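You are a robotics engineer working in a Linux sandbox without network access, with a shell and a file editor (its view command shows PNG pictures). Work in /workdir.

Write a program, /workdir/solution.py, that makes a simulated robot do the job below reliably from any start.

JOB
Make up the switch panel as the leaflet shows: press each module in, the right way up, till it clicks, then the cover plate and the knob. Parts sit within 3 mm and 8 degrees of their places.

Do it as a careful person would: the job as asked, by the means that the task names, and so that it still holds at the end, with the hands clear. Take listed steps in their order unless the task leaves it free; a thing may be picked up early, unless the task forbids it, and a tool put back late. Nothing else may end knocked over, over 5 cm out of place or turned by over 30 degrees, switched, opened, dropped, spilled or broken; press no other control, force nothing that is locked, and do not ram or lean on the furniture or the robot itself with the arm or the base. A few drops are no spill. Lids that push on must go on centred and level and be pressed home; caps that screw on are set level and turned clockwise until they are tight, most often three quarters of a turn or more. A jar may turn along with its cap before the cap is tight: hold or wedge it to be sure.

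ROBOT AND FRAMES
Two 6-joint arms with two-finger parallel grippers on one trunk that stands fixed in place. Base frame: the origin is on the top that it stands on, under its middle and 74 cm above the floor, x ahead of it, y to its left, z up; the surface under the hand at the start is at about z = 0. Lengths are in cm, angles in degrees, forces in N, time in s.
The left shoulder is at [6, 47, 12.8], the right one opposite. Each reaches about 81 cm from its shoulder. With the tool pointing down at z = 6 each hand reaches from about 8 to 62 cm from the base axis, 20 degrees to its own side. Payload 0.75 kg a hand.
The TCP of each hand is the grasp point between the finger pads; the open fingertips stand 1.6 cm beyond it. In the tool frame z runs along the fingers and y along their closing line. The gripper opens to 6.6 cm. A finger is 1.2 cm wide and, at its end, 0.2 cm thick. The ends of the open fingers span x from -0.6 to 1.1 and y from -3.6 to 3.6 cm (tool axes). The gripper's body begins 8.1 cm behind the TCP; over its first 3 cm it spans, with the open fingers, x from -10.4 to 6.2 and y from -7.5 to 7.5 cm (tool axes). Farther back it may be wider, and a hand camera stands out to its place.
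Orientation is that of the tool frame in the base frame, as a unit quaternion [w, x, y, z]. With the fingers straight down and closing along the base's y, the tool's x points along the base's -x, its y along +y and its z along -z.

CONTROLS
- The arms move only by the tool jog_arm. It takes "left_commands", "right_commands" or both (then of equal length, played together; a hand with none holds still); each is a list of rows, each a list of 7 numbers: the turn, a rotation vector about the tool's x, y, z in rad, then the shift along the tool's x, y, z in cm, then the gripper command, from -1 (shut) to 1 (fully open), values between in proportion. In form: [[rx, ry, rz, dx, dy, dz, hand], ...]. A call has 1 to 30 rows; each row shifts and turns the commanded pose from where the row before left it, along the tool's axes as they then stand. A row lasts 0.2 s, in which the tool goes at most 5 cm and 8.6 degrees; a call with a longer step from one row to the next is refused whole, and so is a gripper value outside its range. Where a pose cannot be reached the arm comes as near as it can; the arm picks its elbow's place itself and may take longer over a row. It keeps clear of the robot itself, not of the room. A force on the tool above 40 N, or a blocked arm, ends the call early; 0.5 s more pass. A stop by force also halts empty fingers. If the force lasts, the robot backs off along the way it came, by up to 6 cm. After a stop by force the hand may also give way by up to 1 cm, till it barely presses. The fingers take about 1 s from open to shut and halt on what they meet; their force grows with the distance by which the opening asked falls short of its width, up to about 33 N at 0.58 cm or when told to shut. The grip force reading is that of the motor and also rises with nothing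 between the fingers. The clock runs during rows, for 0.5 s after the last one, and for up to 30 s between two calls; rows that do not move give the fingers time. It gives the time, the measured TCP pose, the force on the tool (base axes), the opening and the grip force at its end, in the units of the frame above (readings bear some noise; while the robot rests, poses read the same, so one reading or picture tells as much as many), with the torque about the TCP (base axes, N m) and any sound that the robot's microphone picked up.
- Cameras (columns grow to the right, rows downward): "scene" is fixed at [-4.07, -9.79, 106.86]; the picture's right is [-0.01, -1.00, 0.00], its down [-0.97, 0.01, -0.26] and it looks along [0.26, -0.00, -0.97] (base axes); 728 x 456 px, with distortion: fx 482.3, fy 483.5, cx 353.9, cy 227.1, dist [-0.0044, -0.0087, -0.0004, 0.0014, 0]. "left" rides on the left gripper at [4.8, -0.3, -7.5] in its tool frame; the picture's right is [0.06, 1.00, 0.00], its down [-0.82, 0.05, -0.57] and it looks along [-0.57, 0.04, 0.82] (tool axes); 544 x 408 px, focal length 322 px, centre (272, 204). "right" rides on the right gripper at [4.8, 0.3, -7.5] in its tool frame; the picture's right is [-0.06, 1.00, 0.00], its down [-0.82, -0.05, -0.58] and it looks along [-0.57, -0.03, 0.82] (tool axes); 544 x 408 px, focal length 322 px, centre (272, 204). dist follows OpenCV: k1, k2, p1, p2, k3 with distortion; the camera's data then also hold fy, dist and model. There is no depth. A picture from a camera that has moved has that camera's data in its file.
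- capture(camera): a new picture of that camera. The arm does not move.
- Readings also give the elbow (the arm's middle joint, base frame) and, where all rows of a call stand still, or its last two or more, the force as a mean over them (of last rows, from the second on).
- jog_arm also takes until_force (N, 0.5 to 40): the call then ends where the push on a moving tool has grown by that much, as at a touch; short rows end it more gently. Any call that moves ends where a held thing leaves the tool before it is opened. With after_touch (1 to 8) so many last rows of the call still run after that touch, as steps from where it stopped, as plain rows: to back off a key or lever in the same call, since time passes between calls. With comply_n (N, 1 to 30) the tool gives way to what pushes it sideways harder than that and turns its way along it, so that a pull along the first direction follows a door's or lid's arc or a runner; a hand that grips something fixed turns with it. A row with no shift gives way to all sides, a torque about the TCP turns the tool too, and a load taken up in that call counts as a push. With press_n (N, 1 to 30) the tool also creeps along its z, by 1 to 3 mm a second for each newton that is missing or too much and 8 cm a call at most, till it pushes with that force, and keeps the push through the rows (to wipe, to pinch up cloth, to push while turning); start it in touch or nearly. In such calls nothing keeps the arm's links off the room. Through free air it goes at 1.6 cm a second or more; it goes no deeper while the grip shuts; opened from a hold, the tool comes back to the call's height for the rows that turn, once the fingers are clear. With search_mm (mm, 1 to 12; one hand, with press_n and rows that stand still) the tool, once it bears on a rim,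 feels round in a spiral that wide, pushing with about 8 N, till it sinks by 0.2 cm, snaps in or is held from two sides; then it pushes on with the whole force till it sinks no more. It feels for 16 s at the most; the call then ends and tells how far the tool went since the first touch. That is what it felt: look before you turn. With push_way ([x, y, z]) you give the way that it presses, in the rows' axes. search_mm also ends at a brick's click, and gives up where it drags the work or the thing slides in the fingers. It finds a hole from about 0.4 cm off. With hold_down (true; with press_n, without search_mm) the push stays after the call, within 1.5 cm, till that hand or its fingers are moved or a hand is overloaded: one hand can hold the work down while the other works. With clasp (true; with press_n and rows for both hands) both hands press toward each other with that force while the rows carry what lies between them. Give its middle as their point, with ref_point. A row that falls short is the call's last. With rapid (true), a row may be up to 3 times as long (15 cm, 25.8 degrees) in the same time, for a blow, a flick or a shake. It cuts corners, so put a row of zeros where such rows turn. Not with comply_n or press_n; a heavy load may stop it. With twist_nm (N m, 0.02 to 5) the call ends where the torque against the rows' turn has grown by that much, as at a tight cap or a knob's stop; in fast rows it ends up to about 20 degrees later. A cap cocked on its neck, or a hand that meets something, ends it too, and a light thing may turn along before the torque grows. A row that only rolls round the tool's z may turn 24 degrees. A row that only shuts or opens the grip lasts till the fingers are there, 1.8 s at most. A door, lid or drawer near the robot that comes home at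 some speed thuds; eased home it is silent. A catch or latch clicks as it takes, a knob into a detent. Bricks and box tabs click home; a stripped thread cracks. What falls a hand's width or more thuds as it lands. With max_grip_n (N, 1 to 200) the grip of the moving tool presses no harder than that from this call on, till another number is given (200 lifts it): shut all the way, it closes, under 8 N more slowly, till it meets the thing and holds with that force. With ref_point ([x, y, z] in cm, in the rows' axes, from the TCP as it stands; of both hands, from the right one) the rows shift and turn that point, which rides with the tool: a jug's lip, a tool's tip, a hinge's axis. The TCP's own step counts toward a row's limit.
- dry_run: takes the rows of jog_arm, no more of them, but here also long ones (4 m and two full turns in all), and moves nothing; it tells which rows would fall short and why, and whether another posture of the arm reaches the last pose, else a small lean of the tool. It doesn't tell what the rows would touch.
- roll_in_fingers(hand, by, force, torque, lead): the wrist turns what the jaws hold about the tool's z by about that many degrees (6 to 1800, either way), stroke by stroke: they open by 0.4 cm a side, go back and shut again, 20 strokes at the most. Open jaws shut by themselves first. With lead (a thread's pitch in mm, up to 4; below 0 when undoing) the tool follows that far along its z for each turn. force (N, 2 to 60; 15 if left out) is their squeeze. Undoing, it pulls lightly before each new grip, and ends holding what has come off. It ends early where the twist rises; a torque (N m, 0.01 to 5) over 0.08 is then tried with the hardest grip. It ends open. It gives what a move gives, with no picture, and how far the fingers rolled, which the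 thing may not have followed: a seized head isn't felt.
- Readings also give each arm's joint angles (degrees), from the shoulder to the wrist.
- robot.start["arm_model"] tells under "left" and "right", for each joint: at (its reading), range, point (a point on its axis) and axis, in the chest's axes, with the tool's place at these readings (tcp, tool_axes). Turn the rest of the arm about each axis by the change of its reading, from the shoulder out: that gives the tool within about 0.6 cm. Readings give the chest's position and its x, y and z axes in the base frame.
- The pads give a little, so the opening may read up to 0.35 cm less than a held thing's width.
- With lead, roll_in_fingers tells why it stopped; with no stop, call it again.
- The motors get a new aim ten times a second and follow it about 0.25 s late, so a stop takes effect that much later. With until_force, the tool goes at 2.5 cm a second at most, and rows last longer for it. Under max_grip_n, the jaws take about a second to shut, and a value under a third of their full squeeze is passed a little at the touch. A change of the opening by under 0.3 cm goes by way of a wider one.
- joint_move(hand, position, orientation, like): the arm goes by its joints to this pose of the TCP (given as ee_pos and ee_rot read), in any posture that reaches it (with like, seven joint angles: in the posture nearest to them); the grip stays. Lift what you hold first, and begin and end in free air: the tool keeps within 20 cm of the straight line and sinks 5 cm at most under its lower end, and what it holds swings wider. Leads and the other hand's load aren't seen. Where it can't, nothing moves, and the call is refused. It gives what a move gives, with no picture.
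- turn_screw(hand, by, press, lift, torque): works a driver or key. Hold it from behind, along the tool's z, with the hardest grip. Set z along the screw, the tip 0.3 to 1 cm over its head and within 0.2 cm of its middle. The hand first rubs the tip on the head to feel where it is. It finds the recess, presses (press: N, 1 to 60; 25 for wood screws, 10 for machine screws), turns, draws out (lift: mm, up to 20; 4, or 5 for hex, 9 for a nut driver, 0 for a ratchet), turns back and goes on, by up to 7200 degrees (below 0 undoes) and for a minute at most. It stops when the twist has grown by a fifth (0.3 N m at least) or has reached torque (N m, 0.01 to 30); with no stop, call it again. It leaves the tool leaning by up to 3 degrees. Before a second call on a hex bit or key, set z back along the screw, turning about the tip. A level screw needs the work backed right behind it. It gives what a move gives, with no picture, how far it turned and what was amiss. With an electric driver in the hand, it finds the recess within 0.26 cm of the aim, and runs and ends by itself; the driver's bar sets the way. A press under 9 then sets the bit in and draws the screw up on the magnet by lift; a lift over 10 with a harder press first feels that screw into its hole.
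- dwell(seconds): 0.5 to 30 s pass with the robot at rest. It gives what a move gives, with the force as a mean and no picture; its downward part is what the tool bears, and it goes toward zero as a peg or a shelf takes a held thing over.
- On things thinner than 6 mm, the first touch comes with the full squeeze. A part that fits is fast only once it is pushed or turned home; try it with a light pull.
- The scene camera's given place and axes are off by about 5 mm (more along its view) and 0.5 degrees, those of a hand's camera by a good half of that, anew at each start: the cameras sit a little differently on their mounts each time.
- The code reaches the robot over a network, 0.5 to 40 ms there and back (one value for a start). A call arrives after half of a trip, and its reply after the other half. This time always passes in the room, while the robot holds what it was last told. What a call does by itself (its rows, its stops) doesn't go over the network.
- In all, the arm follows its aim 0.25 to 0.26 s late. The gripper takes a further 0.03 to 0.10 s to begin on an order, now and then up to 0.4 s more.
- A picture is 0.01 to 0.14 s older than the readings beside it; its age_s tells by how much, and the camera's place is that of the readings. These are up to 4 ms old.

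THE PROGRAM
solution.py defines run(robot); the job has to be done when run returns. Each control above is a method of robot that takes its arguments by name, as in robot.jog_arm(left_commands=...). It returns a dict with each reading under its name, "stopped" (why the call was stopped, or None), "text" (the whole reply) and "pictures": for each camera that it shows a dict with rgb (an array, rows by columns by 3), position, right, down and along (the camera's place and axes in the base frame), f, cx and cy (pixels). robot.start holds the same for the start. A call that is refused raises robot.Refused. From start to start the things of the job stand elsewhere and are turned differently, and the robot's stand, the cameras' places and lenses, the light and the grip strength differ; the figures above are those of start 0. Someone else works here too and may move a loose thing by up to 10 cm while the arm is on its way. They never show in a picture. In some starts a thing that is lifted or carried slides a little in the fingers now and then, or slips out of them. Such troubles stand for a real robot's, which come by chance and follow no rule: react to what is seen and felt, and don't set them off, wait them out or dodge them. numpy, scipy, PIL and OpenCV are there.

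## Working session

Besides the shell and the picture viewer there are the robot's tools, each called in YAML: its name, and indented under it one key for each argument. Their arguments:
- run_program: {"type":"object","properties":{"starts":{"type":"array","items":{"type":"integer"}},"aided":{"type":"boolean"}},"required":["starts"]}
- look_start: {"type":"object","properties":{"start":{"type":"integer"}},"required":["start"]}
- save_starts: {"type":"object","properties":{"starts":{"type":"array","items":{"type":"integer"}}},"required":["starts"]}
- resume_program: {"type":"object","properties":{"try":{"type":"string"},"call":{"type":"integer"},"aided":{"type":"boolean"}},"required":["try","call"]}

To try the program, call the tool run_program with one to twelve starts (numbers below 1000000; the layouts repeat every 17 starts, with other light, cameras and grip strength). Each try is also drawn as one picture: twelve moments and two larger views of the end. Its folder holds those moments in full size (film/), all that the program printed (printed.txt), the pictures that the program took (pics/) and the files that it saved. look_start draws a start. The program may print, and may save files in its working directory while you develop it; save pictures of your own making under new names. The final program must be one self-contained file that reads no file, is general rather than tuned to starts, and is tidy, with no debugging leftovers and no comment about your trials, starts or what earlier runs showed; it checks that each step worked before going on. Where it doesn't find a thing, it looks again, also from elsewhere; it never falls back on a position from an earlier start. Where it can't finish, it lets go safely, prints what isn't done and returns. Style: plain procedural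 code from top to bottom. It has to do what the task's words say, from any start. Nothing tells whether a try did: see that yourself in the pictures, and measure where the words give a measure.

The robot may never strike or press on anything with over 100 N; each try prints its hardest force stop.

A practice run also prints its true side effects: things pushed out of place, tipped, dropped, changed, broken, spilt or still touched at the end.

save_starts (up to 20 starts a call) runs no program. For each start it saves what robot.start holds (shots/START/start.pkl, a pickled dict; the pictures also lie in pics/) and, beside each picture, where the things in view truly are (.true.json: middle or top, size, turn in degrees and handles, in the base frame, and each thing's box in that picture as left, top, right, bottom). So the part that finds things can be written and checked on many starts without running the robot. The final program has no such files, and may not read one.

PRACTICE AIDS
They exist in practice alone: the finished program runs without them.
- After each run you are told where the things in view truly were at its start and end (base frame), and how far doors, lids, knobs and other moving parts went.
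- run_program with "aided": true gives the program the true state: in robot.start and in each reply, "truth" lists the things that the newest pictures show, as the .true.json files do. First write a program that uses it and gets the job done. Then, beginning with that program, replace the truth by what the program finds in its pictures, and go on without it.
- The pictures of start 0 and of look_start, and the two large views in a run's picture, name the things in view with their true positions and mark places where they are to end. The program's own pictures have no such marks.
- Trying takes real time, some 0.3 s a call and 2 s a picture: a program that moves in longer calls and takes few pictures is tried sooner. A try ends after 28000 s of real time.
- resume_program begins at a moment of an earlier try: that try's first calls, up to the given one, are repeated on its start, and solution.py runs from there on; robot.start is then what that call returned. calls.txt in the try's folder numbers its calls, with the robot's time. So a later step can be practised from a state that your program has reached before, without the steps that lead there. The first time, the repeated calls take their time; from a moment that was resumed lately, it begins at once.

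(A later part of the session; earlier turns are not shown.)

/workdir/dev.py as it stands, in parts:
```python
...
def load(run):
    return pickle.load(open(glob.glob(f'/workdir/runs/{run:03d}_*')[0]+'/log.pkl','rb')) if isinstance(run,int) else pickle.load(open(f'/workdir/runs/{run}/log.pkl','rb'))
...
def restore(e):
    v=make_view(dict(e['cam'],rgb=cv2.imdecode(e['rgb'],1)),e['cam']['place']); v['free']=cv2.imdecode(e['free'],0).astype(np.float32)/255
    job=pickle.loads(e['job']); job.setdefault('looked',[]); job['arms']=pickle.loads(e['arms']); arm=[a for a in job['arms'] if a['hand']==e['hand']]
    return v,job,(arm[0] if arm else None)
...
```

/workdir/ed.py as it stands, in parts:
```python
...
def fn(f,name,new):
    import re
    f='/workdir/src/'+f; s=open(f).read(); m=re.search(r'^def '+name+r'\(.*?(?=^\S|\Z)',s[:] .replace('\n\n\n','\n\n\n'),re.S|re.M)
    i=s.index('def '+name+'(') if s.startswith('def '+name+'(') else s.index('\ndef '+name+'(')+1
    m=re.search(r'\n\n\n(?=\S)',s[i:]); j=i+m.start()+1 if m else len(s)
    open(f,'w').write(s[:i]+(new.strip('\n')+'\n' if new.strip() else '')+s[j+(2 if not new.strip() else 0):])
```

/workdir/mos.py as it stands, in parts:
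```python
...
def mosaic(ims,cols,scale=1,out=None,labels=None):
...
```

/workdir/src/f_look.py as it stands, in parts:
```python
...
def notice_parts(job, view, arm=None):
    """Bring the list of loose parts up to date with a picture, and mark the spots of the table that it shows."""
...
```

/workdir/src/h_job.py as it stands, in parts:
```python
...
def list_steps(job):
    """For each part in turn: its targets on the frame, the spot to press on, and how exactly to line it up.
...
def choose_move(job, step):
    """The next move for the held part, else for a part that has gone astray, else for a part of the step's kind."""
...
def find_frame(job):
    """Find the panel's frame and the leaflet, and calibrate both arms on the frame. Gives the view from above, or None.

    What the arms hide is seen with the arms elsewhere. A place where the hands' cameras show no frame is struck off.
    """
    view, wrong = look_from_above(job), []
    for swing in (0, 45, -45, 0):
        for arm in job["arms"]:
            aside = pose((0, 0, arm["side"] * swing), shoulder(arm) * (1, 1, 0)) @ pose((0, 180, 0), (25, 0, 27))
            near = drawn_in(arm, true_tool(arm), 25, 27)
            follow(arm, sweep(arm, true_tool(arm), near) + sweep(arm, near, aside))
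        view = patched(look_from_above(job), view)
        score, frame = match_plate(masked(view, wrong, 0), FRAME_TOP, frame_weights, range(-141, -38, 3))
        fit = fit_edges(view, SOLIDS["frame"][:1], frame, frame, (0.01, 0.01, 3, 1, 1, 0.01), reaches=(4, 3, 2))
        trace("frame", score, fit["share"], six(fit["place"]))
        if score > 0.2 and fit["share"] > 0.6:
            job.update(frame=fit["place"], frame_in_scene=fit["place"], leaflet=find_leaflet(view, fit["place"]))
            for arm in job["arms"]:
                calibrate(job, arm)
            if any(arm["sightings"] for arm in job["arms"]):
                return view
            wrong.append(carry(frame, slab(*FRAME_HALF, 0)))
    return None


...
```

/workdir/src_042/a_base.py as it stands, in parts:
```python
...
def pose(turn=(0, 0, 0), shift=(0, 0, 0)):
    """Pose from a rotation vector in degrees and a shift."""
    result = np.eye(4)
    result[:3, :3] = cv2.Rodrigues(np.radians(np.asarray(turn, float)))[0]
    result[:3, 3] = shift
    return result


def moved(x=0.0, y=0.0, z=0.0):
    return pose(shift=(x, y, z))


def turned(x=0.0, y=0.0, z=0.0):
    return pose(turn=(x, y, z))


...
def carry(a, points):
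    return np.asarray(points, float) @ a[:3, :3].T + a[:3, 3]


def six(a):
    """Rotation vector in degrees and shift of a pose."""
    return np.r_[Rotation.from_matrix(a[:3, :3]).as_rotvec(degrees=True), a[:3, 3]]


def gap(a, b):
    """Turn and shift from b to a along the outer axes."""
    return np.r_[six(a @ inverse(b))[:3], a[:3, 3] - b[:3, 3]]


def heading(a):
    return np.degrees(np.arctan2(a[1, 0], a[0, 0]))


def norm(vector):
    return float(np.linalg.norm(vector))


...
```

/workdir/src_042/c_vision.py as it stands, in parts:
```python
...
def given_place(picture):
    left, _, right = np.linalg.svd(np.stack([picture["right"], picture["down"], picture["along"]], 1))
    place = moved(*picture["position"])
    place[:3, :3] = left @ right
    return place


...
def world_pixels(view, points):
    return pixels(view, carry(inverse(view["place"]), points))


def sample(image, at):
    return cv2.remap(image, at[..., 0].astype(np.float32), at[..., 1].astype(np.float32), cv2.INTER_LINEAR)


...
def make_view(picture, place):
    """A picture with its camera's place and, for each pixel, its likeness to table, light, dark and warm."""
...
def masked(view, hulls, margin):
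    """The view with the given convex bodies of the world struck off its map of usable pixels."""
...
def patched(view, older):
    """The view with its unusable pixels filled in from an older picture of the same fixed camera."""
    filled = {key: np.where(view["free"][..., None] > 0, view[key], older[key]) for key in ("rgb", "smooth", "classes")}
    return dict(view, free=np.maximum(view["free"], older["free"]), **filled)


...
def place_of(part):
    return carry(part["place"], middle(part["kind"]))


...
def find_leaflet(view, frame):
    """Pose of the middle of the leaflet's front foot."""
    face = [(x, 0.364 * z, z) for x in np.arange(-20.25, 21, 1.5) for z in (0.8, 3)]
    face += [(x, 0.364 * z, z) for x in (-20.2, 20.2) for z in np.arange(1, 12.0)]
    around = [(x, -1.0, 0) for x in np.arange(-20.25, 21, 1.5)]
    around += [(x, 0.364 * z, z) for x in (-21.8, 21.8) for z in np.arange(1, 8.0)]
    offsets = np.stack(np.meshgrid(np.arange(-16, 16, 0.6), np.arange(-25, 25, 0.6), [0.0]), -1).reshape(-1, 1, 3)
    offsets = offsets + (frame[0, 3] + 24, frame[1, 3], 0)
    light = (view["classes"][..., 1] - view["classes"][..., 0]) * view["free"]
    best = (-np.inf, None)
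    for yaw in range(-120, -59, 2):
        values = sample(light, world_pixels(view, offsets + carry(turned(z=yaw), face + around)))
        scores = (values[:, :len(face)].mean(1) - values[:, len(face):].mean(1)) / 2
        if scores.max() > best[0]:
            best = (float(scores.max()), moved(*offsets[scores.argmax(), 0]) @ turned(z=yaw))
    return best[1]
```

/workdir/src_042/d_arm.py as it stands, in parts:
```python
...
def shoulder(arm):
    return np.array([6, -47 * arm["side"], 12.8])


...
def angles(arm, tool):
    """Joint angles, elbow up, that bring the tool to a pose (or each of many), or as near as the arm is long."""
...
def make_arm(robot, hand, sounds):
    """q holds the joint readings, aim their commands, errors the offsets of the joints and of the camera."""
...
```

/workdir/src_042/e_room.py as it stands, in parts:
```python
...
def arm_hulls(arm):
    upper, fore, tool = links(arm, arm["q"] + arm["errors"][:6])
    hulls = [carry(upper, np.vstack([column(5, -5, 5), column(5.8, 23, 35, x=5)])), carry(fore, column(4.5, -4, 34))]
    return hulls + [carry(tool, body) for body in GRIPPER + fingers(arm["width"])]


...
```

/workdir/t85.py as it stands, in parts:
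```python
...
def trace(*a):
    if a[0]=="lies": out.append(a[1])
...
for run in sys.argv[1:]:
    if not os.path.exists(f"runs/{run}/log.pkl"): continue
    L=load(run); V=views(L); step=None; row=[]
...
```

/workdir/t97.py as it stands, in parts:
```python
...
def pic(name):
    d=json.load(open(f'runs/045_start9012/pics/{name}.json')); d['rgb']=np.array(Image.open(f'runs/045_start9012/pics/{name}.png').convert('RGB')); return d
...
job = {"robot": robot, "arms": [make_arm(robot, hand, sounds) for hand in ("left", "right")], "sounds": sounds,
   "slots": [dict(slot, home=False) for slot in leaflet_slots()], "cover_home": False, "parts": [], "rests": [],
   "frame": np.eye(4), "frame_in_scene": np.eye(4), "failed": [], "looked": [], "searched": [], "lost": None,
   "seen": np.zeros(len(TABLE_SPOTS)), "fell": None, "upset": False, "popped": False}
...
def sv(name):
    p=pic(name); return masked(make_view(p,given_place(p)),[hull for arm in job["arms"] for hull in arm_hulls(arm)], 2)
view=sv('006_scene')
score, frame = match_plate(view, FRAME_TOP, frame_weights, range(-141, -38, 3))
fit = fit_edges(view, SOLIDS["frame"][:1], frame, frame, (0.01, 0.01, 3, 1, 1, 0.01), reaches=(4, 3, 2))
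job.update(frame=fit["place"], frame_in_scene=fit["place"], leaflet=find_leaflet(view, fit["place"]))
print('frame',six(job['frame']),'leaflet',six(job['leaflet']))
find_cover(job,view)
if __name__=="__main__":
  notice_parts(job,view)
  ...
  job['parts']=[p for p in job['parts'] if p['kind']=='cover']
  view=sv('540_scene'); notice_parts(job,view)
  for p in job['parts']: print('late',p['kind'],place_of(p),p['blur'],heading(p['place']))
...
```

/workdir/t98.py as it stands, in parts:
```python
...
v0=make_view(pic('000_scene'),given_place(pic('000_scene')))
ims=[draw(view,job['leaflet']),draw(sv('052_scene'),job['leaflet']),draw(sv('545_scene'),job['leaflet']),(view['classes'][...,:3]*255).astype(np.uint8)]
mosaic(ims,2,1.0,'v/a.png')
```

View /workdir/v/a.png

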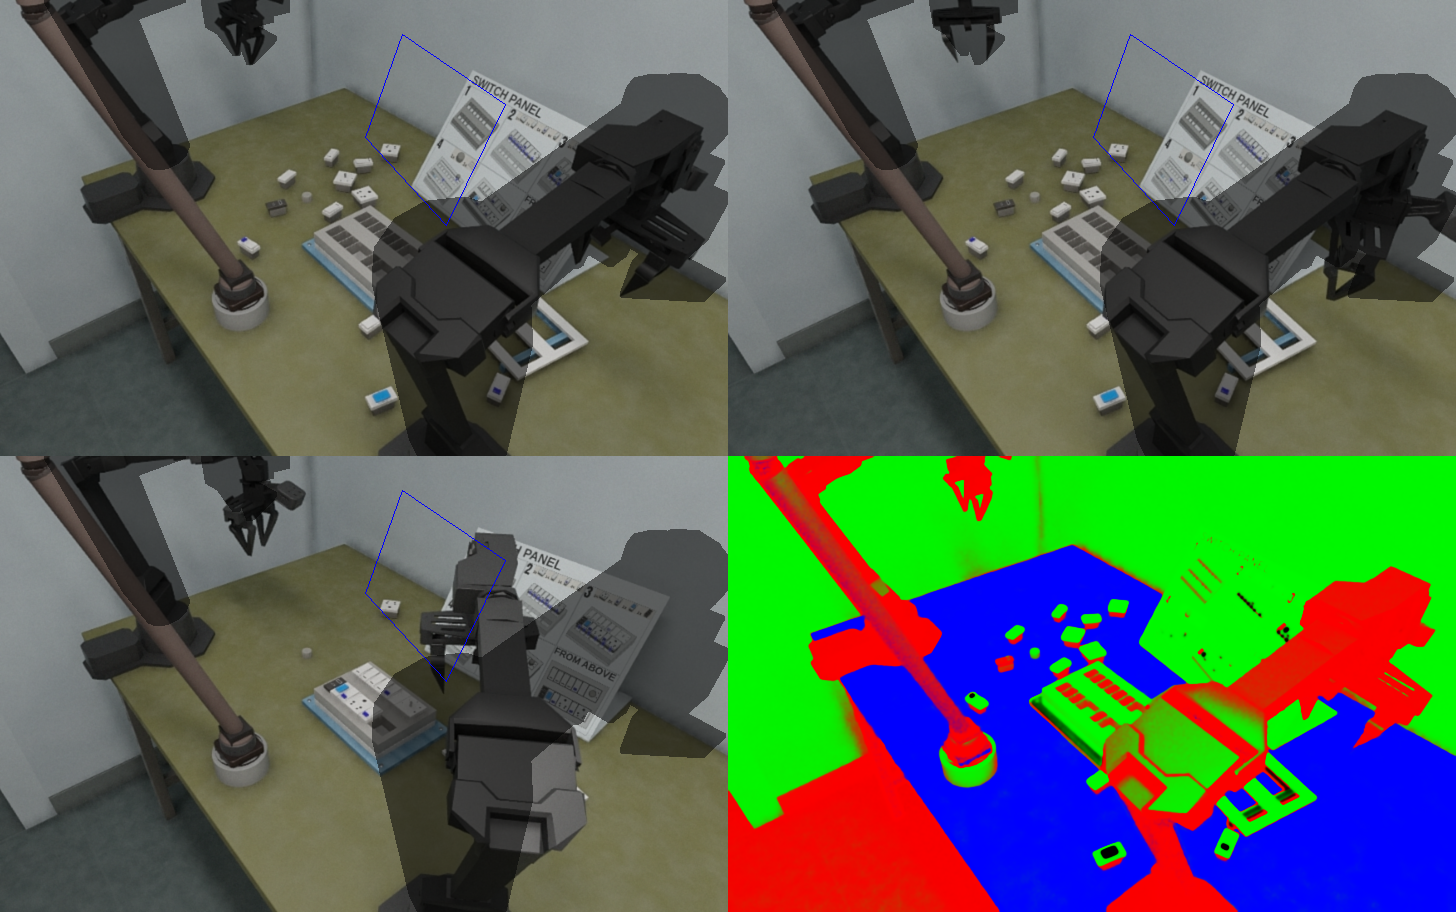

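```bash
cd /workdir && cp -r src src_045 && cat > t99.py <<'EOF'
from t97 import *
import os
def find_leaflet2(view, frame):
    """Pose of the middle of the leaflet's front foot, and how much of its outline shows there.

    Parts of it may be hidden, but no bare table can show through it.
    """
    face = [(x, 0.364 * z, z) for x in np.arange(-20.25, 21, 1.5) for z in (0.8, 3)]
    face += [(x, 0.364 * z, z) for x in (-20.2, 20.2) for z in np.arange(1, 12.0)]
    around = [(x, -1.0, 0) for x in np.arange(-20.25, 21, 1.5)]
    around += [(x, 0.364 * z, z) for x in (-21.8, 21.8) for z in np.arange(1, 8.0)]
    offsets = np.stack(np.meshgrid(np.arange(-16, 16, 0.6), np.arange(-25, 25, 0.6), [0.0]), -1).reshape(-1, 1, 3)
    offsets = offsets + (frame[0, 3] + 24, frame[1, 3], 0)
    weights = (view["classes"] @ np.array([(-4, 1, 0, 0), (1, -1, 0, 0)], np.float32).T) * view["free"][..., None]
    best = (-np.inf, None)
    for yaw in range(-120, -59, 2):
        values = sample(weights, world_pixels(view, offsets + carry(turned(z=yaw), face + around)))
        scores = (values[:, :len(face), 0].mean(1) + values[:, len(face):, 1].mean(1)) / 2
        if scores.max() > best[0]:
            best = (float(scores.max()), moved(*offsets[scores.argmax(), 0]) @ turned(z=yaw))
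    return best
if __name__=="__main__":
  k=int(sys.argv[1])
  if k==0:
    s,p=find_leaflet2(view,job['frame']); print('9012',s,six(p)[2:5])
  for d in sorted(glob.glob('runs/0[34][0-9]_start*'))[::-1][k::2]:
    if not os.path.exists(d+'/log.pkl') or int(d[5:8])<36 or int(d[5:8])==43: continue
    L=pickle.load(open(d+'/log.pkl','rb')); V=[e for e in L if e['tag']=='view']
    if not V or V[0]['hand'] is not None: continue
    v=None
    for e in V:
        if e['hand'] is not None: break
        w=restore(e)[0]; v=w if v is None else patched(w,v)
    j=pickle.loads(e['job']); s,p=find_leaflet2(v,j['frame_in_scene']); n=int(d.split('start')[1])
    print(f"{n%17:2d} {d[5:]:18s} {s:.2f}",six(p)[2:5],six(j['leaflet'])[2:5], 'DIFF' if norm(gap(p,j['leaflet'])[3:])>2 else '',flush=True)
EOF
(timeout 150 python3 t99.py 0 > l0.txt 2>&1 & timeout 150 python3 t99.py 1 > l1.txt 2>&1; wait); cat l0.txt l1.txt | grep -v '^frame\|^cover' | sort -n
```

```text
 0 038_start306       0.97 [-88.    48.79   0.86] [-88.    48.79   0.86] 
 0 044_start8007      0.98 [-88.    48.81   0.35] [-88.    48.81   0.35] 
 1 038_start307       0.98 [-86.    51.11  -3.76] [-86.    50.51  -3.76] 
 1 041_start500005    0.92 [-86.    51.49  -5.3 ] [-88.    51.49  -4.7 ] 
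 1 042_start7005      0.99 [-86.    49.78  -3.94] [-86.    49.78  -3.94] 
 1 044_start8008      0.98 [-86.    52.    -3.74] [-86.    52.    -3.74] 
 2 037_start223       0.82 [-96.    50.01 -10.77] [-96.    50.61 -11.37] 
 2 037_start274       0.90 [-96.    49.7  -12.31] [-94.    49.1  -12.31] 
 2 038_start308       0.98 [-96.    48.67 -10.48] [-96.    48.67 -10.48] 
 3 037_start207       0.98 [-86.    50.65   1.1 ] [-86.    50.65   1.1 ] 
 3 038_start309       0.99 [-86.    50.97   1.36] [-86.    50.97   1.36] 
 3 041_start40004     0.95 [-88.    50.17   1.49] [-88.    50.17   1.49] 
 3 042_start7007      0.99 [-86.    50.2    1.89] [-86.    49.6    1.89] 
 4 037_start259       0.98 [-94.    48.78  -5.95] [-94.    48.78  -5.95] 
 4 039_start310       0.99 [-96.    52.87  -6.63] [-96.    52.87  -6.63] 
 4 042_start7008      0.97 [-96.    51.05  -5.7 ] [-96.    51.05  -5.7 ] 
 4 044_start8011      0.98 [-96.    50.5   -6.61] [-96.    50.5   -6.01] 
 5 039_start311       0.99 [-88.    48.85 -14.35] [-88.    48.85 -14.35] 
 5 042_start7009      0.99 [-86.    52.47 -14.15] [-86.    51.87 -14.15] 
 5 044_start8012      0.99 [-86.    50.99 -13.93] [-86.    50.99 -13.93] 
 6 037_start210       0.62 [-90.    46.83 -19.34] [-90.    46.83 -19.94] 
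 6 039_start312       0.95 [-90.    47.38 -20.08] [-90.    47.38 -20.08] 
 6 042_start7010      0.95 [-90.    47.71 -18.23] [-90.    47.71 -18.23] 
 6 044_start8013      0.98 [-90.    45.9  -17.38] [-90.    45.9  -17.38] 
 7 037_start228       0.92 [-92.    48.28 -13.48] [-92.    48.28 -13.48] 
 7 038_start228       0.92 [-92.    48.28 -13.48] [-92.    48.28 -13.48] 
 7 039_start313       0.98 [-92.    48.96 -14.87] [-94.    48.96 -14.27] 
 7 042_start7011      0.99 [-92.    49.86 -14.56] [-92.    49.86 -14.56] 
 8 039_start314       0.99 [-94.    45.51 -16.53] [-94.    45.51 -16.53] 
 8 041_start348       0.98 [-94.    45.36 -16.3 ] [-94.    45.36 -16.3 ] 
 8 041_start600006    0.96 [-94.    45.21 -15.61] [-94.    45.21 -15.61] 
 8 044_start8015      0.99 [-96.    47.84 -15.22] [-96.    47.84 -15.22] 
 9 039_start315       0.96 [-84.    49.23 -14.29] [-84.    49.23 -14.29] 
 9 042_start7013      0.99 [-84.    51.51 -13.38] [-84.    51.51 -13.38] 
10 039_start316       0.99 [-92.    47.96 -11.46] [-92.    47.96 -11.46] 
10 042_start316       0.99 [-92.    47.96 -11.46] [-92.    47.96 -11.46] 
11 037_start232       0.99 [-84.    49.83   1.98] [-84.    49.83   1.98] 
11 038_start300       0.99 [-84.    49.21   2.55] [-84.    49.21   2.55] 
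11 039_start317       0.93 [-86.    48.66   4.79] [-86.    48.66   4.79] 
11 041_start334       0.97 [-84.    49.54   1.65] [-84.    49.54   1.65] 
11 042_start317       0.93 [-86.    48.66   4.79] [-86.    48.66   4.79] 
11 044_start8001      0.98 [-84.    51.69   2.83] [-84.    51.69   2.83] 
12 037_start267       0.76 [-90.    38.08   6.95] [-90.    38.08   7.55] 
12 038_start301       0.98 [-90.    38.64   8.56] [-90.    38.64   8.56] 
12 039_start318       0.98 [-90.    39.29   7.73] [-90.    39.29   7.73] 
12 041_start335       0.98 [-90.    37.04   8.13] [-90.    37.04   8.13] 
12 042_start7016      0.93 [-92.    38.37   7.98] [-92.    38.37   7.98] 
12 044_start8002      0.97 [-90.    39.55   9.48] [-90.    39.55   9.48] 
13 038_start302       0.99 [-84.    44.37   5.8 ] [-84.    44.37   5.8 ] 
13 039_start319       0.98 [-84.    42.87   4.1 ] [-84.    42.27   4.1 ] 
13 041_start2002      0.91 [-82.    43.07   4.73] [-82.    43.07   4.73] 
13 041_start336       0.93 [-82.    44.19   4.11] [-82.    44.19   4.11] 
13 044_start8003      0.97 [-84.    44.77   4.  ] [-82.    44.17   4.  ] 
14 037_start235       0.93 [-92.    51.12  -0.78] [-92.    51.12  -0.78] 
14 038_start303       0.99 [-92.    51.33   0.57] [-92.    51.33   0.57] 
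14 039_start320       0.98 [-92.    52.81  -0.7 ] [-92.    52.81  -0.7 ] 
14 041_start337       0.98 [-92.    51.84  -0.34] [-92.    51.84  -0.34] 
14 042_start7001      0.98 [-92.    53.47  -0.25] [-92.    53.47  -0.25] 
14 044_start8004      0.99 [-94.    51.99   0.36] [-94.    51.99   0.36] 
15 037_start100       0.73 [-96.    49.03   4.35] [-98.    49.03   5.55] 
15 037_start202       0.81 [-94.    50.41   5.17] [-94.    50.41   5.17] 
15 038_start202       0.81 [-94.    50.41   5.17] [-94.    50.41   5.17] 
15 038_start304       0.98 [-94.    49.94   2.54] [-94.    49.94   2.54] 
15 041_start1001      0.97 [-96.    49.71   4.38] [-96.    49.11   4.38] 
15 041_start30003     0.99 [-96.    47.19   3.41] [-96.    47.19   3.41] 
15 042_start7002      0.91 [-94.    48.22   2.75] [-94.    48.22   2.75] 
15 044_start8005      0.99 [-96.    48.15   5.1 ] [-96.    48.15   5.1 ] 
16 037_start203       0.97 [-92.    52.47  -1.86] [-92.    52.47  -1.86] 
16 038_start305       0.97 [-90.    52.99  -2.74] [-90.    52.99  -2.74] 
16 039_start322       0.99 [-90.    52.13  -4.55] [-90.    52.13  -4.55] 
16 041_start339       0.98 [-90.    52.09  -1.6 ] [-90.    52.09  -1.6 ] 
16 044_start8006      0.99 [-90.    52.    -3.25] [-90.    52.    -3.25] 
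9012 0.28129076957702637 [-112.     44.85   -9.9 ]
```

```bash
cd /workdir && cat ed.py && python3 - <<'EOF'
import re
def sub(path,a,b):
    s=open(path).read(); assert s.count(a)==1,(path,a,s.count(a)); open(path,'w').write(s.replace(a,b))
v='src/c_vision.py'
sub(v,'''    """Pose of the middle of the leaflet's front foot."""''','''    """How much of the leaflet's outline shows, and the pose of the middle of its front foot.

    Some of it may be hidden, but no bare table can show through it.
    """''')
sub(v,'''    light = (view["classes"][..., 1] - view["classes"][..., 0]) * view["free"]
''','''    votes = view["classes"] @ np.array([(-4, 1), (1, -1), (0, 0), (0, 0)], np.float32) * view["free"][..., None]
''')
sub(v,'''        values = sample(light, world_pixels(view, offsets + carry(turned(z=yaw), face + around)))
        scores = (values[:, :len(face)].mean(1) - values[:, len(face):].mean(1)) / 2
''','''        values = sample(votes, world_pixels(view, offsets + carry(turned(z=yaw), face + around)))
        scores = (values[:, :len(face), 0].mean(1) + values[:, len(face):, 1].mean(1)) / 2
''')
sub(v,'''@ turned(z=yaw))
    return best[1]
''','''@ turned(z=yaw))
    return best
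''')
h='src/h_job.py'
sub(h,'''    for swing in (0, 45, -45, 0):
        for arm in job["arms"]:
            aside''','''    for swing, leaflet_wanted in ((0, 0.7), (45, 0.7), (-45, -1), (0, -1), (0, -1)):
        for arm in job["arms"]:
            aside''')
sub(h,'''        trace("frame", score, fit["share"], six(fit["place"]))
        if score > 0.2 and fit["share"] > 0.6:
            job.update(frame=fit["place"], frame_in_scene=fit["place"], leaflet=find_leaflet(view, fit["place"]))
''','''        shown, leaflet = find_leaflet(view, fit["place"])
        trace("frame", score, fit["share"], six(fit["place"]), shown, six(leaflet))
        if score > 0.2 and fit["share"] > 0.6 and shown > leaflet_wanted:
            job.update(frame=fit["place"], frame_in_scene=fit["place"], leaflet=leaflet)
''')
EOF
sed -i 's/leaflet=find_leaflet(view, fit\["place"\]))/leaflet=find_leaflet(view, fit["place"])[1])/' t97.py
cat > t100.py <<'EOF'
from t97 import *
def at(swing):
    for arm in job["arms"]:
        if swing is None: arm["q"]=make_arm(robot,arm['hand'],[])['q']
        else: arm["q"]=angles(arm,pose((0, 0, arm['side']*swing), shoulder(arm) * (1, 1, 0)) @ pose((0, 180, 0), (25, 0, 27)))
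at(None); v=sv('003_scene')
for swing,name in ((0,'006_scene'),(45,'545_scene'),(-45,'548_scene')):
    at(swing); v=patched(sv(name),v); s,p=find_leaflet(v,job['frame']); print(swing,s,six(p))
job['leaflet']=p
at(0); job['parts']=[q for q in job['parts'] if q['kind']=='cover']
for s in job['slots'][:-1]: s['home']=True
notice_parts(job,sv('540_scene'))
for p in job['parts']: print('late',p['kind'],place_of(p),p['blur'],heading(p['place']))
m=choose_move(job,list_steps(job)[12]); print(m and (m['cost'],m['arm']['hand'],m['goal'],place_of(m['part']),six(m['grip']['tool']@turned(y=180))))
EOF
python3 t100.py
```

```text
def sub(f,a,b):
    f='/workdir/src/'+f; s=open(f).read(); assert s.count(a)==1,(f,a,s.count(a)); open(f,'w').write(s.replace(a,b))
def fn(f,name,new):
    import re
    f='/workdir/src/'+f; s=open(f).read(); m=re.search(r'^def '+name+r'\(.*?(?=^\S|\Z)',s[:] .replace('\n\n\n','\n\n\n'),re.S|re.M)
    i=s.index('def '+name+'(') if s.startswith('def '+name+'(') else s.index('\ndef '+name+'(')+1
    m=re.search(r'\n\n\n(?=\S)',s[i:]); j=i+m.start()+1 if m else len(s)
    open(f,'w').write(s[:i]+(new.strip('\n')+'\n' if new.strip() else '')+s[j+(2 if not new.strip() else 0):])
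frame [  0.    -0.   -97.82  26.05  -5.9    5.15] leaflet [  -0.     -0.   -112.     44.85   -9.9     0.  ]
cover 0.18 0.95 [  -0.01    0.   -100.02   35.73  -33.85    1.6 ]
0 0.40388643741607666 [  -0.     -0.   -100.     47.85  -12.3     0.  ]
45 0.40169647336006165 [  -0.     -0.   -102.     47.85  -11.7     0.  ]
-45 0.27535301446914673 [  -0.     -0.   -104.     65.85  -17.1     0.  ]
late socket [55.8  21.45  1.68] 0.2618077771443788 132.09319899455303
late blank [ 34.2  -41.78   1.68] 2.444436565477503 170.44741841425878
late knob [28.69 19.97  0.8 ] 1.035209952685387 -1.1749462759010765
(np.float64(12.787395668456146), 'left', None, array([55.8 , 21.45,  1.68]), array([ 12.56,  -0.  , 179.56,  -0.25,   0.  ,   2.86]))
```

save_starts:
  starts: [9013,9014,9015,9016,9017,9018,9019,9020,9021,9022,9023,9024,9025,9026,9027,9028,9029,9030,9031,9032]

```text
shots/9013: start.pkl, pics/000_scene.true.json, pics/000_right.true.json, pics/000_left.true.json
shots/9014: start.pkl, pics/000_scene.true.json, pics/000_right.true.json, pics/000_left.true.json
shots/9015: start.pkl, pics/000_scene.true.json, pics/000_right.true.json, pics/000_left.true.json
shots/9016: start.pkl, pics/000_scene.true.json, pics/000_right.true.json, pics/000_left.true.json
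shots/9017: start.pkl, pics/000_scene.true.json, pics/000_right.true.json, pics/000_left.true.json
shots/9018: start.pkl, pics/000_scene.true.json, pics/000_right.true.json, pics/000_left.true.json
shots/9019: start.pkl, pics/000_scene.true.json, pics/000_right.true.json, pics/000_left.true.json
shots/9020: start.pkl, pics/000_scene.true.json, pics/000_right.true.json, pics/000_left.true.json
shots/9021: start.pkl, pics/000_scene.true.json, pics/000_right.true.json, pics/000_left.true.json
shots/9022: start.pkl, pics/000_scene.true.json, pics/000_right.true.json, pics/000_left.true.json
shots/9023: start.pkl, pics/000_scene.true.json, pics/000_right.true.json, pics/000_left.true.json
shots/9024: start.pkl, pics/000_scene.true.json, pics/000_right.true.json, pics/000_left.true.json
shots/9025: start.pkl, pics/000_scene.true.json, pics/000_right.true.json, pics/000_left.true.json
shots/9026: start.pkl, pics/000_scene.true.json, pics/000_right.true.json, pics/000_left.true.json
shots/9027: start.pkl, pics/000_scene.true.json, pics/000_right.true.json, pics/000_left.true.json
shots/9028: start.pkl, pics/000_scene.true.json, pics/000_right.true.json, pics/000_left.true.json
shots/9029: start.pkl, pics/000_scene.true.json, pics/000_right.true.json, pics/000_left.true.json
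shots/9030: start.pkl, pics/000_scene.true.json, pics/000_right.true.json, pics/000_left.true.json
shots/9031: start.pkl, pics/000_scene.true.json, pics/000_right.true.json, pics/000_left.true.json
shots/9032: start.pkl, pics/000_scene.true.json, pics/000_right.true.json, pics/000_left.true.json
```

save_starts:
  starts: [9033,9034,9035,9036,9037,9038,9039,9040,9041,9042,9043,9044,9045,9046,9047,9048,9049,9050,9051,9052]

```text
shots/9033: start.pkl, pics/000_scene.true.json, pics/000_right.true.json, pics/000_left.true.json
shots/9034: start.pkl, pics/000_scene.true.json, pics/000_right.true.json, pics/000_left.true.json
shots/9035: start.pkl, pics/000_scene.true.json, pics/000_right.true.json, pics/000_left.true.json
shots/9036: start.pkl, pics/000_scene.true.json, pics/000_right.true.json, pics/000_left.true.json
shots/9037: start.pkl, pics/000_scene.true.json, pics/000_right.true.json, pics/000_left.true.json
shots/9038: start.pkl, pics/000_scene.true.json, pics/000_right.true.json, pics/000_left.true.json
shots/9039: start.pkl, pics/000_scene.true.json, pics/000_right.true.json, pics/000_left.true.json
shots/9040: start.pkl, pics/000_scene.true.json, pics/000_right.true.json, pics/000_left.true.json
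shots/9041: start.pkl, pics/000_scene.true.json, pics/000_right.true.json, pics/000_left.true.json
shots/9042: start.pkl, pics/000_scene.true.json, pics/000_right.true.json, pics/000_left.true.json
shots/9043: start.pkl, pics/000_scene.true.json, pics/000_right.true.json, pics/000_left.true.json
shots/9044: start.pkl, pics/000_scene.true.json, pics/000_right.true.json, pics/000_left.true.json
shots/9045: start.pkl, pics/000_scene.true.json, pics/000_right.true.json, pics/000_left.true.json
shots/9046: start.pkl, pics/000_scene.true.json, pics/000_right.true.json, pics/000_left.true.json
shots/9047: start.pkl, pics/000_scene.true.json, pics/000_right.true.json, pics/000_left.true.json
shots/9048: start.pkl, pics/000_scene.true.json, pics/000_right.true.json, pics/000_left.true.json
shots/9049: start.pkl, pics/000_scene.true.json, pics/000_right.true.json, pics/000_left.true.json
shots/9050: start.pkl, pics/000_scene.true.json, pics/000_right.true.json, pics/000_left.true.json
shots/9051: start.pkl, pics/000_scene.true.json, pics/000_right.true.json, pics/000_left.true.json
shots/9052: start.pkl, pics/000_scene.true.json, pics/000_right.true.json, pics/000_left.true.json
```

```bash
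cd /workdir && cat > t101.py <<'EOF'
from t97 import *
def at(swing):
    for arm in job["arms"]:
        if swing is None: arm["q"]=make_arm(robot,arm['hand'],[])['q']
        else: arm["q"]=angles(arm,pose((0, 0, arm['side']*swing), shoulder(arm) * (1, 1, 0)) @ pose((0, 180, 0), (25, 0, 27)))
def draw(view,place):
    im=np.ascontiguousarray(view['rgb'].astype(np.uint8)); im[view['free']<0.5]//=2
    q=world_pixels(view,carry(place,[(-21,0,0),(21,0,0),(21,9.8,27),(-21,9.8,27)]))
    cv2.polylines(im,[np.round(q).astype(np.int32)],True,(255,0,0),1); return im[...,::-1]
at(None); v=sv('003_scene'); ims=[]
for swing,name in ((0,'006_scene'),(45,'545_scene'),(-45,'548_scene')):
    at(swing); w=sv(name); v=patched(w,v); s,p=find_leaflet(v,job['frame']); print(swing,s,six(p)); ims+=[draw(w,p),draw(v,p)]
mosaic(ims,2,0.9,'v/a.png')
EOF
python3 t101.py; sed -n 536,552p runs/045_start9012/calls.txt; ls runs/045_start9012/pics | grep 'scene.png'
```

```text
frame [  0.    -0.   -97.82  26.05  -5.9    5.15] leaflet [  -0.     -0.   -112.     44.85   -9.9     0.  ]
cover 0.18 0.95 [  -0.01    0.   -100.02   35.73  -33.85    1.6 ]
0 0.40388643741607666 [  -0.     -0.   -100.     47.85  -12.3     0.  ]
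45 0.40169647336006165 [  -0.     -0.   -102.     47.85  -11.7     0.  ]
-45 0.27535301446914673 [  -0.     -0.   -104.     65.85  -17.1     0.  ]
536 940.8 s jog_arm
537 940.8 s capture
538 942.4 s jog_arm
539 942.4 s capture
540 945.4 s jog_arm
541 951.6 s jog_arm
542 951.6 s capture
543 956.2 s jog_arm
544 958.7 s jog_arm
545 958.7 s capture
546 961.4 s jog_arm
547 966.3 s jog_arm
548 966.3 s capture
549 968.8 s jog_arm
550 968.8 s capture
551 973.3 s jog_arm
552 979.9 s jog_arm
000_scene.png
003_scene.png
006_scene.png
051_scene.png
052_scene.png
056_scene.png
060_scene.png
1053_scene.png
1058_scene.png
1061_scene.png
197_scene.png
540_scene.png
545_scene.png
548_scene.png
```

View /workdir/v/a.png

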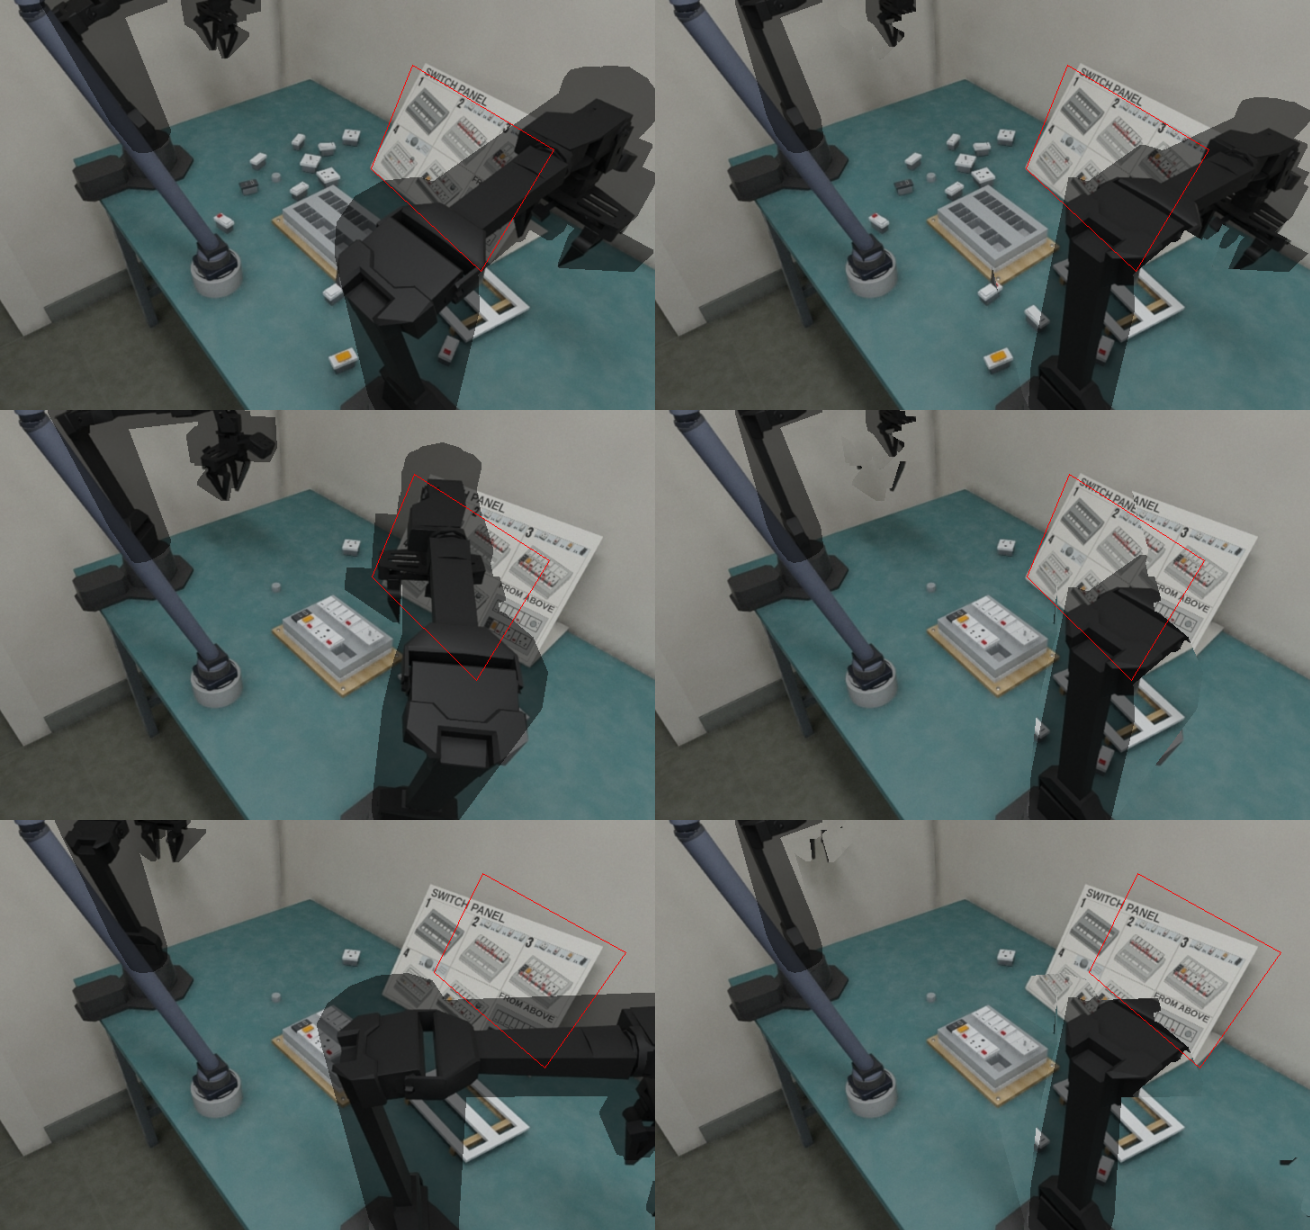

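```bash
cd /workdir && python3 - <<'EOF'
from ed import *
fn('c_vision.py','find_leaflet','''
def find_leaflet(view, frame):
    """How much of the leaflet's lower rim shows against the table, and the pose of the middle of its front foot.

    Some of it may be hidden, but no bare table can show through it.
    """
    rim = [((x, 0.364, 1), (x, -1, 0)) for x in np.arange(-20.25, 21, 1.5)]
    rim += [((20 * side, 0.364 * z, z), (22 * side, 0.364 * z, z)) for side in (-1, 1) for z in np.arange(1, 12, 1.5)]
    points = np.vstack(list(zip(*rim)))
    offsets = np.stack(np.meshgrid(np.arange(-16, 16, 0.6), np.arange(-25, 25, 0.6), [0.0]), -1).reshape(-1, 1, 3)
    offsets = offsets + (frame[0, 3] + 24, frame[1, 3], 0)
    classes = view["classes"] * view["free"][..., None]
    best = (-np.inf, None)
    for yaw in range(-120, -59, 2):
        within, beyond = np.split(sample(classes, world_pixels(view, offsets + carry(turned(z=yaw), points))), 2, axis=1)
        scores = (within[..., 1] * beyond[..., 0] - 2 * within[..., 0]).mean(1)
        if scores.max() > best[0]:
            best = (float(scores.max()), moved(*offsets[scores.argmax(), 0]) @ turned(z=yaw))
    return best
''')
EOF
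cat > t102.py <<'EOF'
from t97 import *
def at(swing):
    for arm in job["arms"]:
        if swing is None: arm["q"]=make_arm(robot,arm['hand'],[])['q']
        else: arm["q"]=angles(arm,pose((0, 0, arm['side']*swing), shoulder(arm) * (1, 1, 0)) @ pose((0, 180, 0), (25, 0, 27)))
at(None); v=sv('003_scene'); at(0); v=patched(sv('006_scene'),v); s,p=find_leaflet(v,job['frame']); print('early',s,six(p))
v=None
for swing,name in ((0,'540_scene'),(45,'545_scene'),(-45,'548_scene')):
    at(swing); w=sv(name); v=patched(w,v) if v else w; s,p=find_leaflet(v,job['frame']); print(swing,s,six(p))
mosaic([pic(n+'_scene')['rgb'][50:250,390:620,::-1] for n in ('006','051','056','060','197','540','548','1061')],4,1.5,'v/a.png')
EOF
cat > t103.py <<'EOF'
from dev import *
import types
k=int(sys.argv[1])
for d in sorted(glob.glob('shots/*'),key=lambda d:-int(d[6:]))[k::2]:
    start=pickle.load(open(d+'/start.pkl','rb')); robot=types.SimpleNamespace(start=start); n=int(d[6:])
    arms=[make_arm(robot,h,[]) for h in ('left','right')]; p=start['pictures']['scene']
    v=masked(make_view(p,given_place(p)),[h for a in arms for h in arm_hulls(a)],2)
    F={0:(22.5,0),1:(27.5,-5),2:(27.5,-5),3:(27.5,0),4:(27.5,-5),5:(27.5,-10),6:(22.5,-20),7:(25,-15),8:(22.5,-10),9:(27.5,-5),10:(27.5,-5),11:(27.5,5),12:(17.5,5),13:(22.5,-5),14:(27.5,5),15:(27.5,5),16:(27.5,-5)}[n%17]
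    T={0:(-88,48.8,.6),1:(-86,51,-3.8),2:(-96,49.5,-11),3:(-86,50.5,1.4),4:(-95,50.8,-6.3),5:(-87,50.8,-14.2),6:(-89,47,-19),7:(-92,48.7,-14.3),8:(-94,46,-16),9:(-84,50.6,-13.7),10:(-92,48,-11.5),11:(-84,49.7,2.6),12:(-90,38.5,8),13:(-83,44,4.5),14:(-92,52,-.2),15:(-95,49,4),16:(-90,52.5,-2.8)}[n%17]
    s,q=find_leaflet(v,moved(*F)); e=six(q)[2:5]-T
    print(f'{s:.2f}',n,e,np.round(p['position']),'BAD' if norm(e[1:])>4 or abs(e[0])>6 else '',flush=True)
EOF
(python3 t102.py & timeout 60 python3 t103.py 0 > l0.txt 2>&1 & timeout 60 python3 t103.py 1 > l1.txt 2>&1; wait); cat l0.txt l1.txt | wc -l; cat l0.txt l1.txt | sort -n | head -36; grep -h BAD l0.txt l1.txt
```

```text
frame [  0.    -0.   -97.82  26.05  -5.9    5.15] leaflet [  -0.     -0.   -112.     44.25  -10.5     0.  ]
cover 0.18 0.95 [  -0.01    0.   -100.02   35.73  -33.85    1.6 ]
early 0.41692066192626953 [  -0.     -0.   -100.     47.85  -12.3     0.  ]
0 0.34567439556121826 [  0.     0.   -86.    53.25 -17.1    0.  ]
45 0.34962859749794006 [  0.     0.   -84.    53.25 -17.1    0.  ]
-45 0.34973475337028503 [  0.     0.   -84.    53.25 -17.1    0.  ]
142
0.13 228 [24.   7.7  2.5] [-22.  30.  89.] BAD
0.25 211 [-6.   2.3  0.7] [-31. -14. 136.] BAD
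0.25 9051 [6.  2.3 0.7] [-21.  51. 123.] 
0.27 226 [13.   3.9 -3.4] [  1.   2. 106.] BAD
0.28 243 [ 1.  -0.9 -1. ] [-15.   8. 138.] 
0.31 9016 [1.  2.7 0.4] [-27. -14. 140.] 
0.32 259 [-5.  -0.3 -0.3] [-23. -33. 140.] 
0.34 9045 [2.  0.1 0.2] [-12.   7. 110.] 
0.35 222 [4.  1.9 0.8] [ -4.  23. 108.] 
0.37 262 [ 2.  -0.1 -0.5] [-14.  16. 138.] 
0.38 6 [-1.   1.5  1.6] [-25. -26. 140.] 
0.38 9050 [-5.   0.9  0.4] [ -1. -20. 112.] 
0.41 7 [-8.   1.7  0.7] [ -6.   2. 106.] BAD
0.41 9012 [-6. -2. -1.] [-25. -66.  75.] 
0.42 245 [-2.  -0.1  0.1] [-15.  -3. 141.] 
0.42 247 [-2.  -0.1 -0.1] [-12.  12. 108.] 
0.42 278 [-3.   2.1 -1.4] [-19.  -8. 143.] 
0.43 261 [ 1.  -0.9 -0.2] [-18. -10. 143.] 
0.43 9028 [2.  1.3 1.4] [-11. -19. 111.] 
0.46 205 [ 0.   0.7 -0.4] [ -8. -22. 112.] 
0.47 227 [ 1.   0.3 -0.2] [-21. -16. 142.] 
0.47 24 [-8.   3.5 -0.5] [ -8.   4. 105.] BAD
0.49 1 [0.  0.1 0.2] [ -4. -13. 114.] 
0.49 239 [ 2.   0.1 -1.6] [ -4. -13. 114.] 
0.49 244 [ 1.  -0.3 -0.2] [-12. -11. 145.] 
0.49 9017 [-0.  -0.7  0.7] [ -8.   4. 142.] 
0.50 279 [-0.  -0.1  0.7] [-22.   4. 138.] 
0.50 9049 [ 1.  -0.3  0.2] [ -3. -14. 107.] 
0.51 9033 [1.  0.3 0.4] [  1. -10. 112.] 
0.52 208 [3.  0.9 1.5] [ -7.  10. 108.] 
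0.52 9026 [ 0.   1.6 -0.2] [ -5.   4. 114.] 
0.52 9032 [-1.  -0.9  0.8] [  7. -17. 109.] 
0.53 210 [ 1.  -0.3 -1.4] [-30.  62.  36.] 
0.54 9015 [-1.   0.3  0.2] [-19. -26. 138.] 
0.54 9034 [-0.  -1.9 -1.7] [-12.  13. 139.] 
0.55 260 [-1.  -0.3  0.8] [  7.  -6. 108.] 
0.13 228 [24.   7.7  2.5] [-22.  30.  89.] BAD
0.27 226 [13.   3.9 -3.4] [  1.   2. 106.] BAD
0.47 24 [-8.   3.5 -0.5] [ -8.   4. 105.] BAD
0.41 7 [-8.   1.7  0.7] [ -6.   2. 106.] BAD
0.25 211 [-6.   2.3  0.7] [-31. -14. 136.] BAD
```

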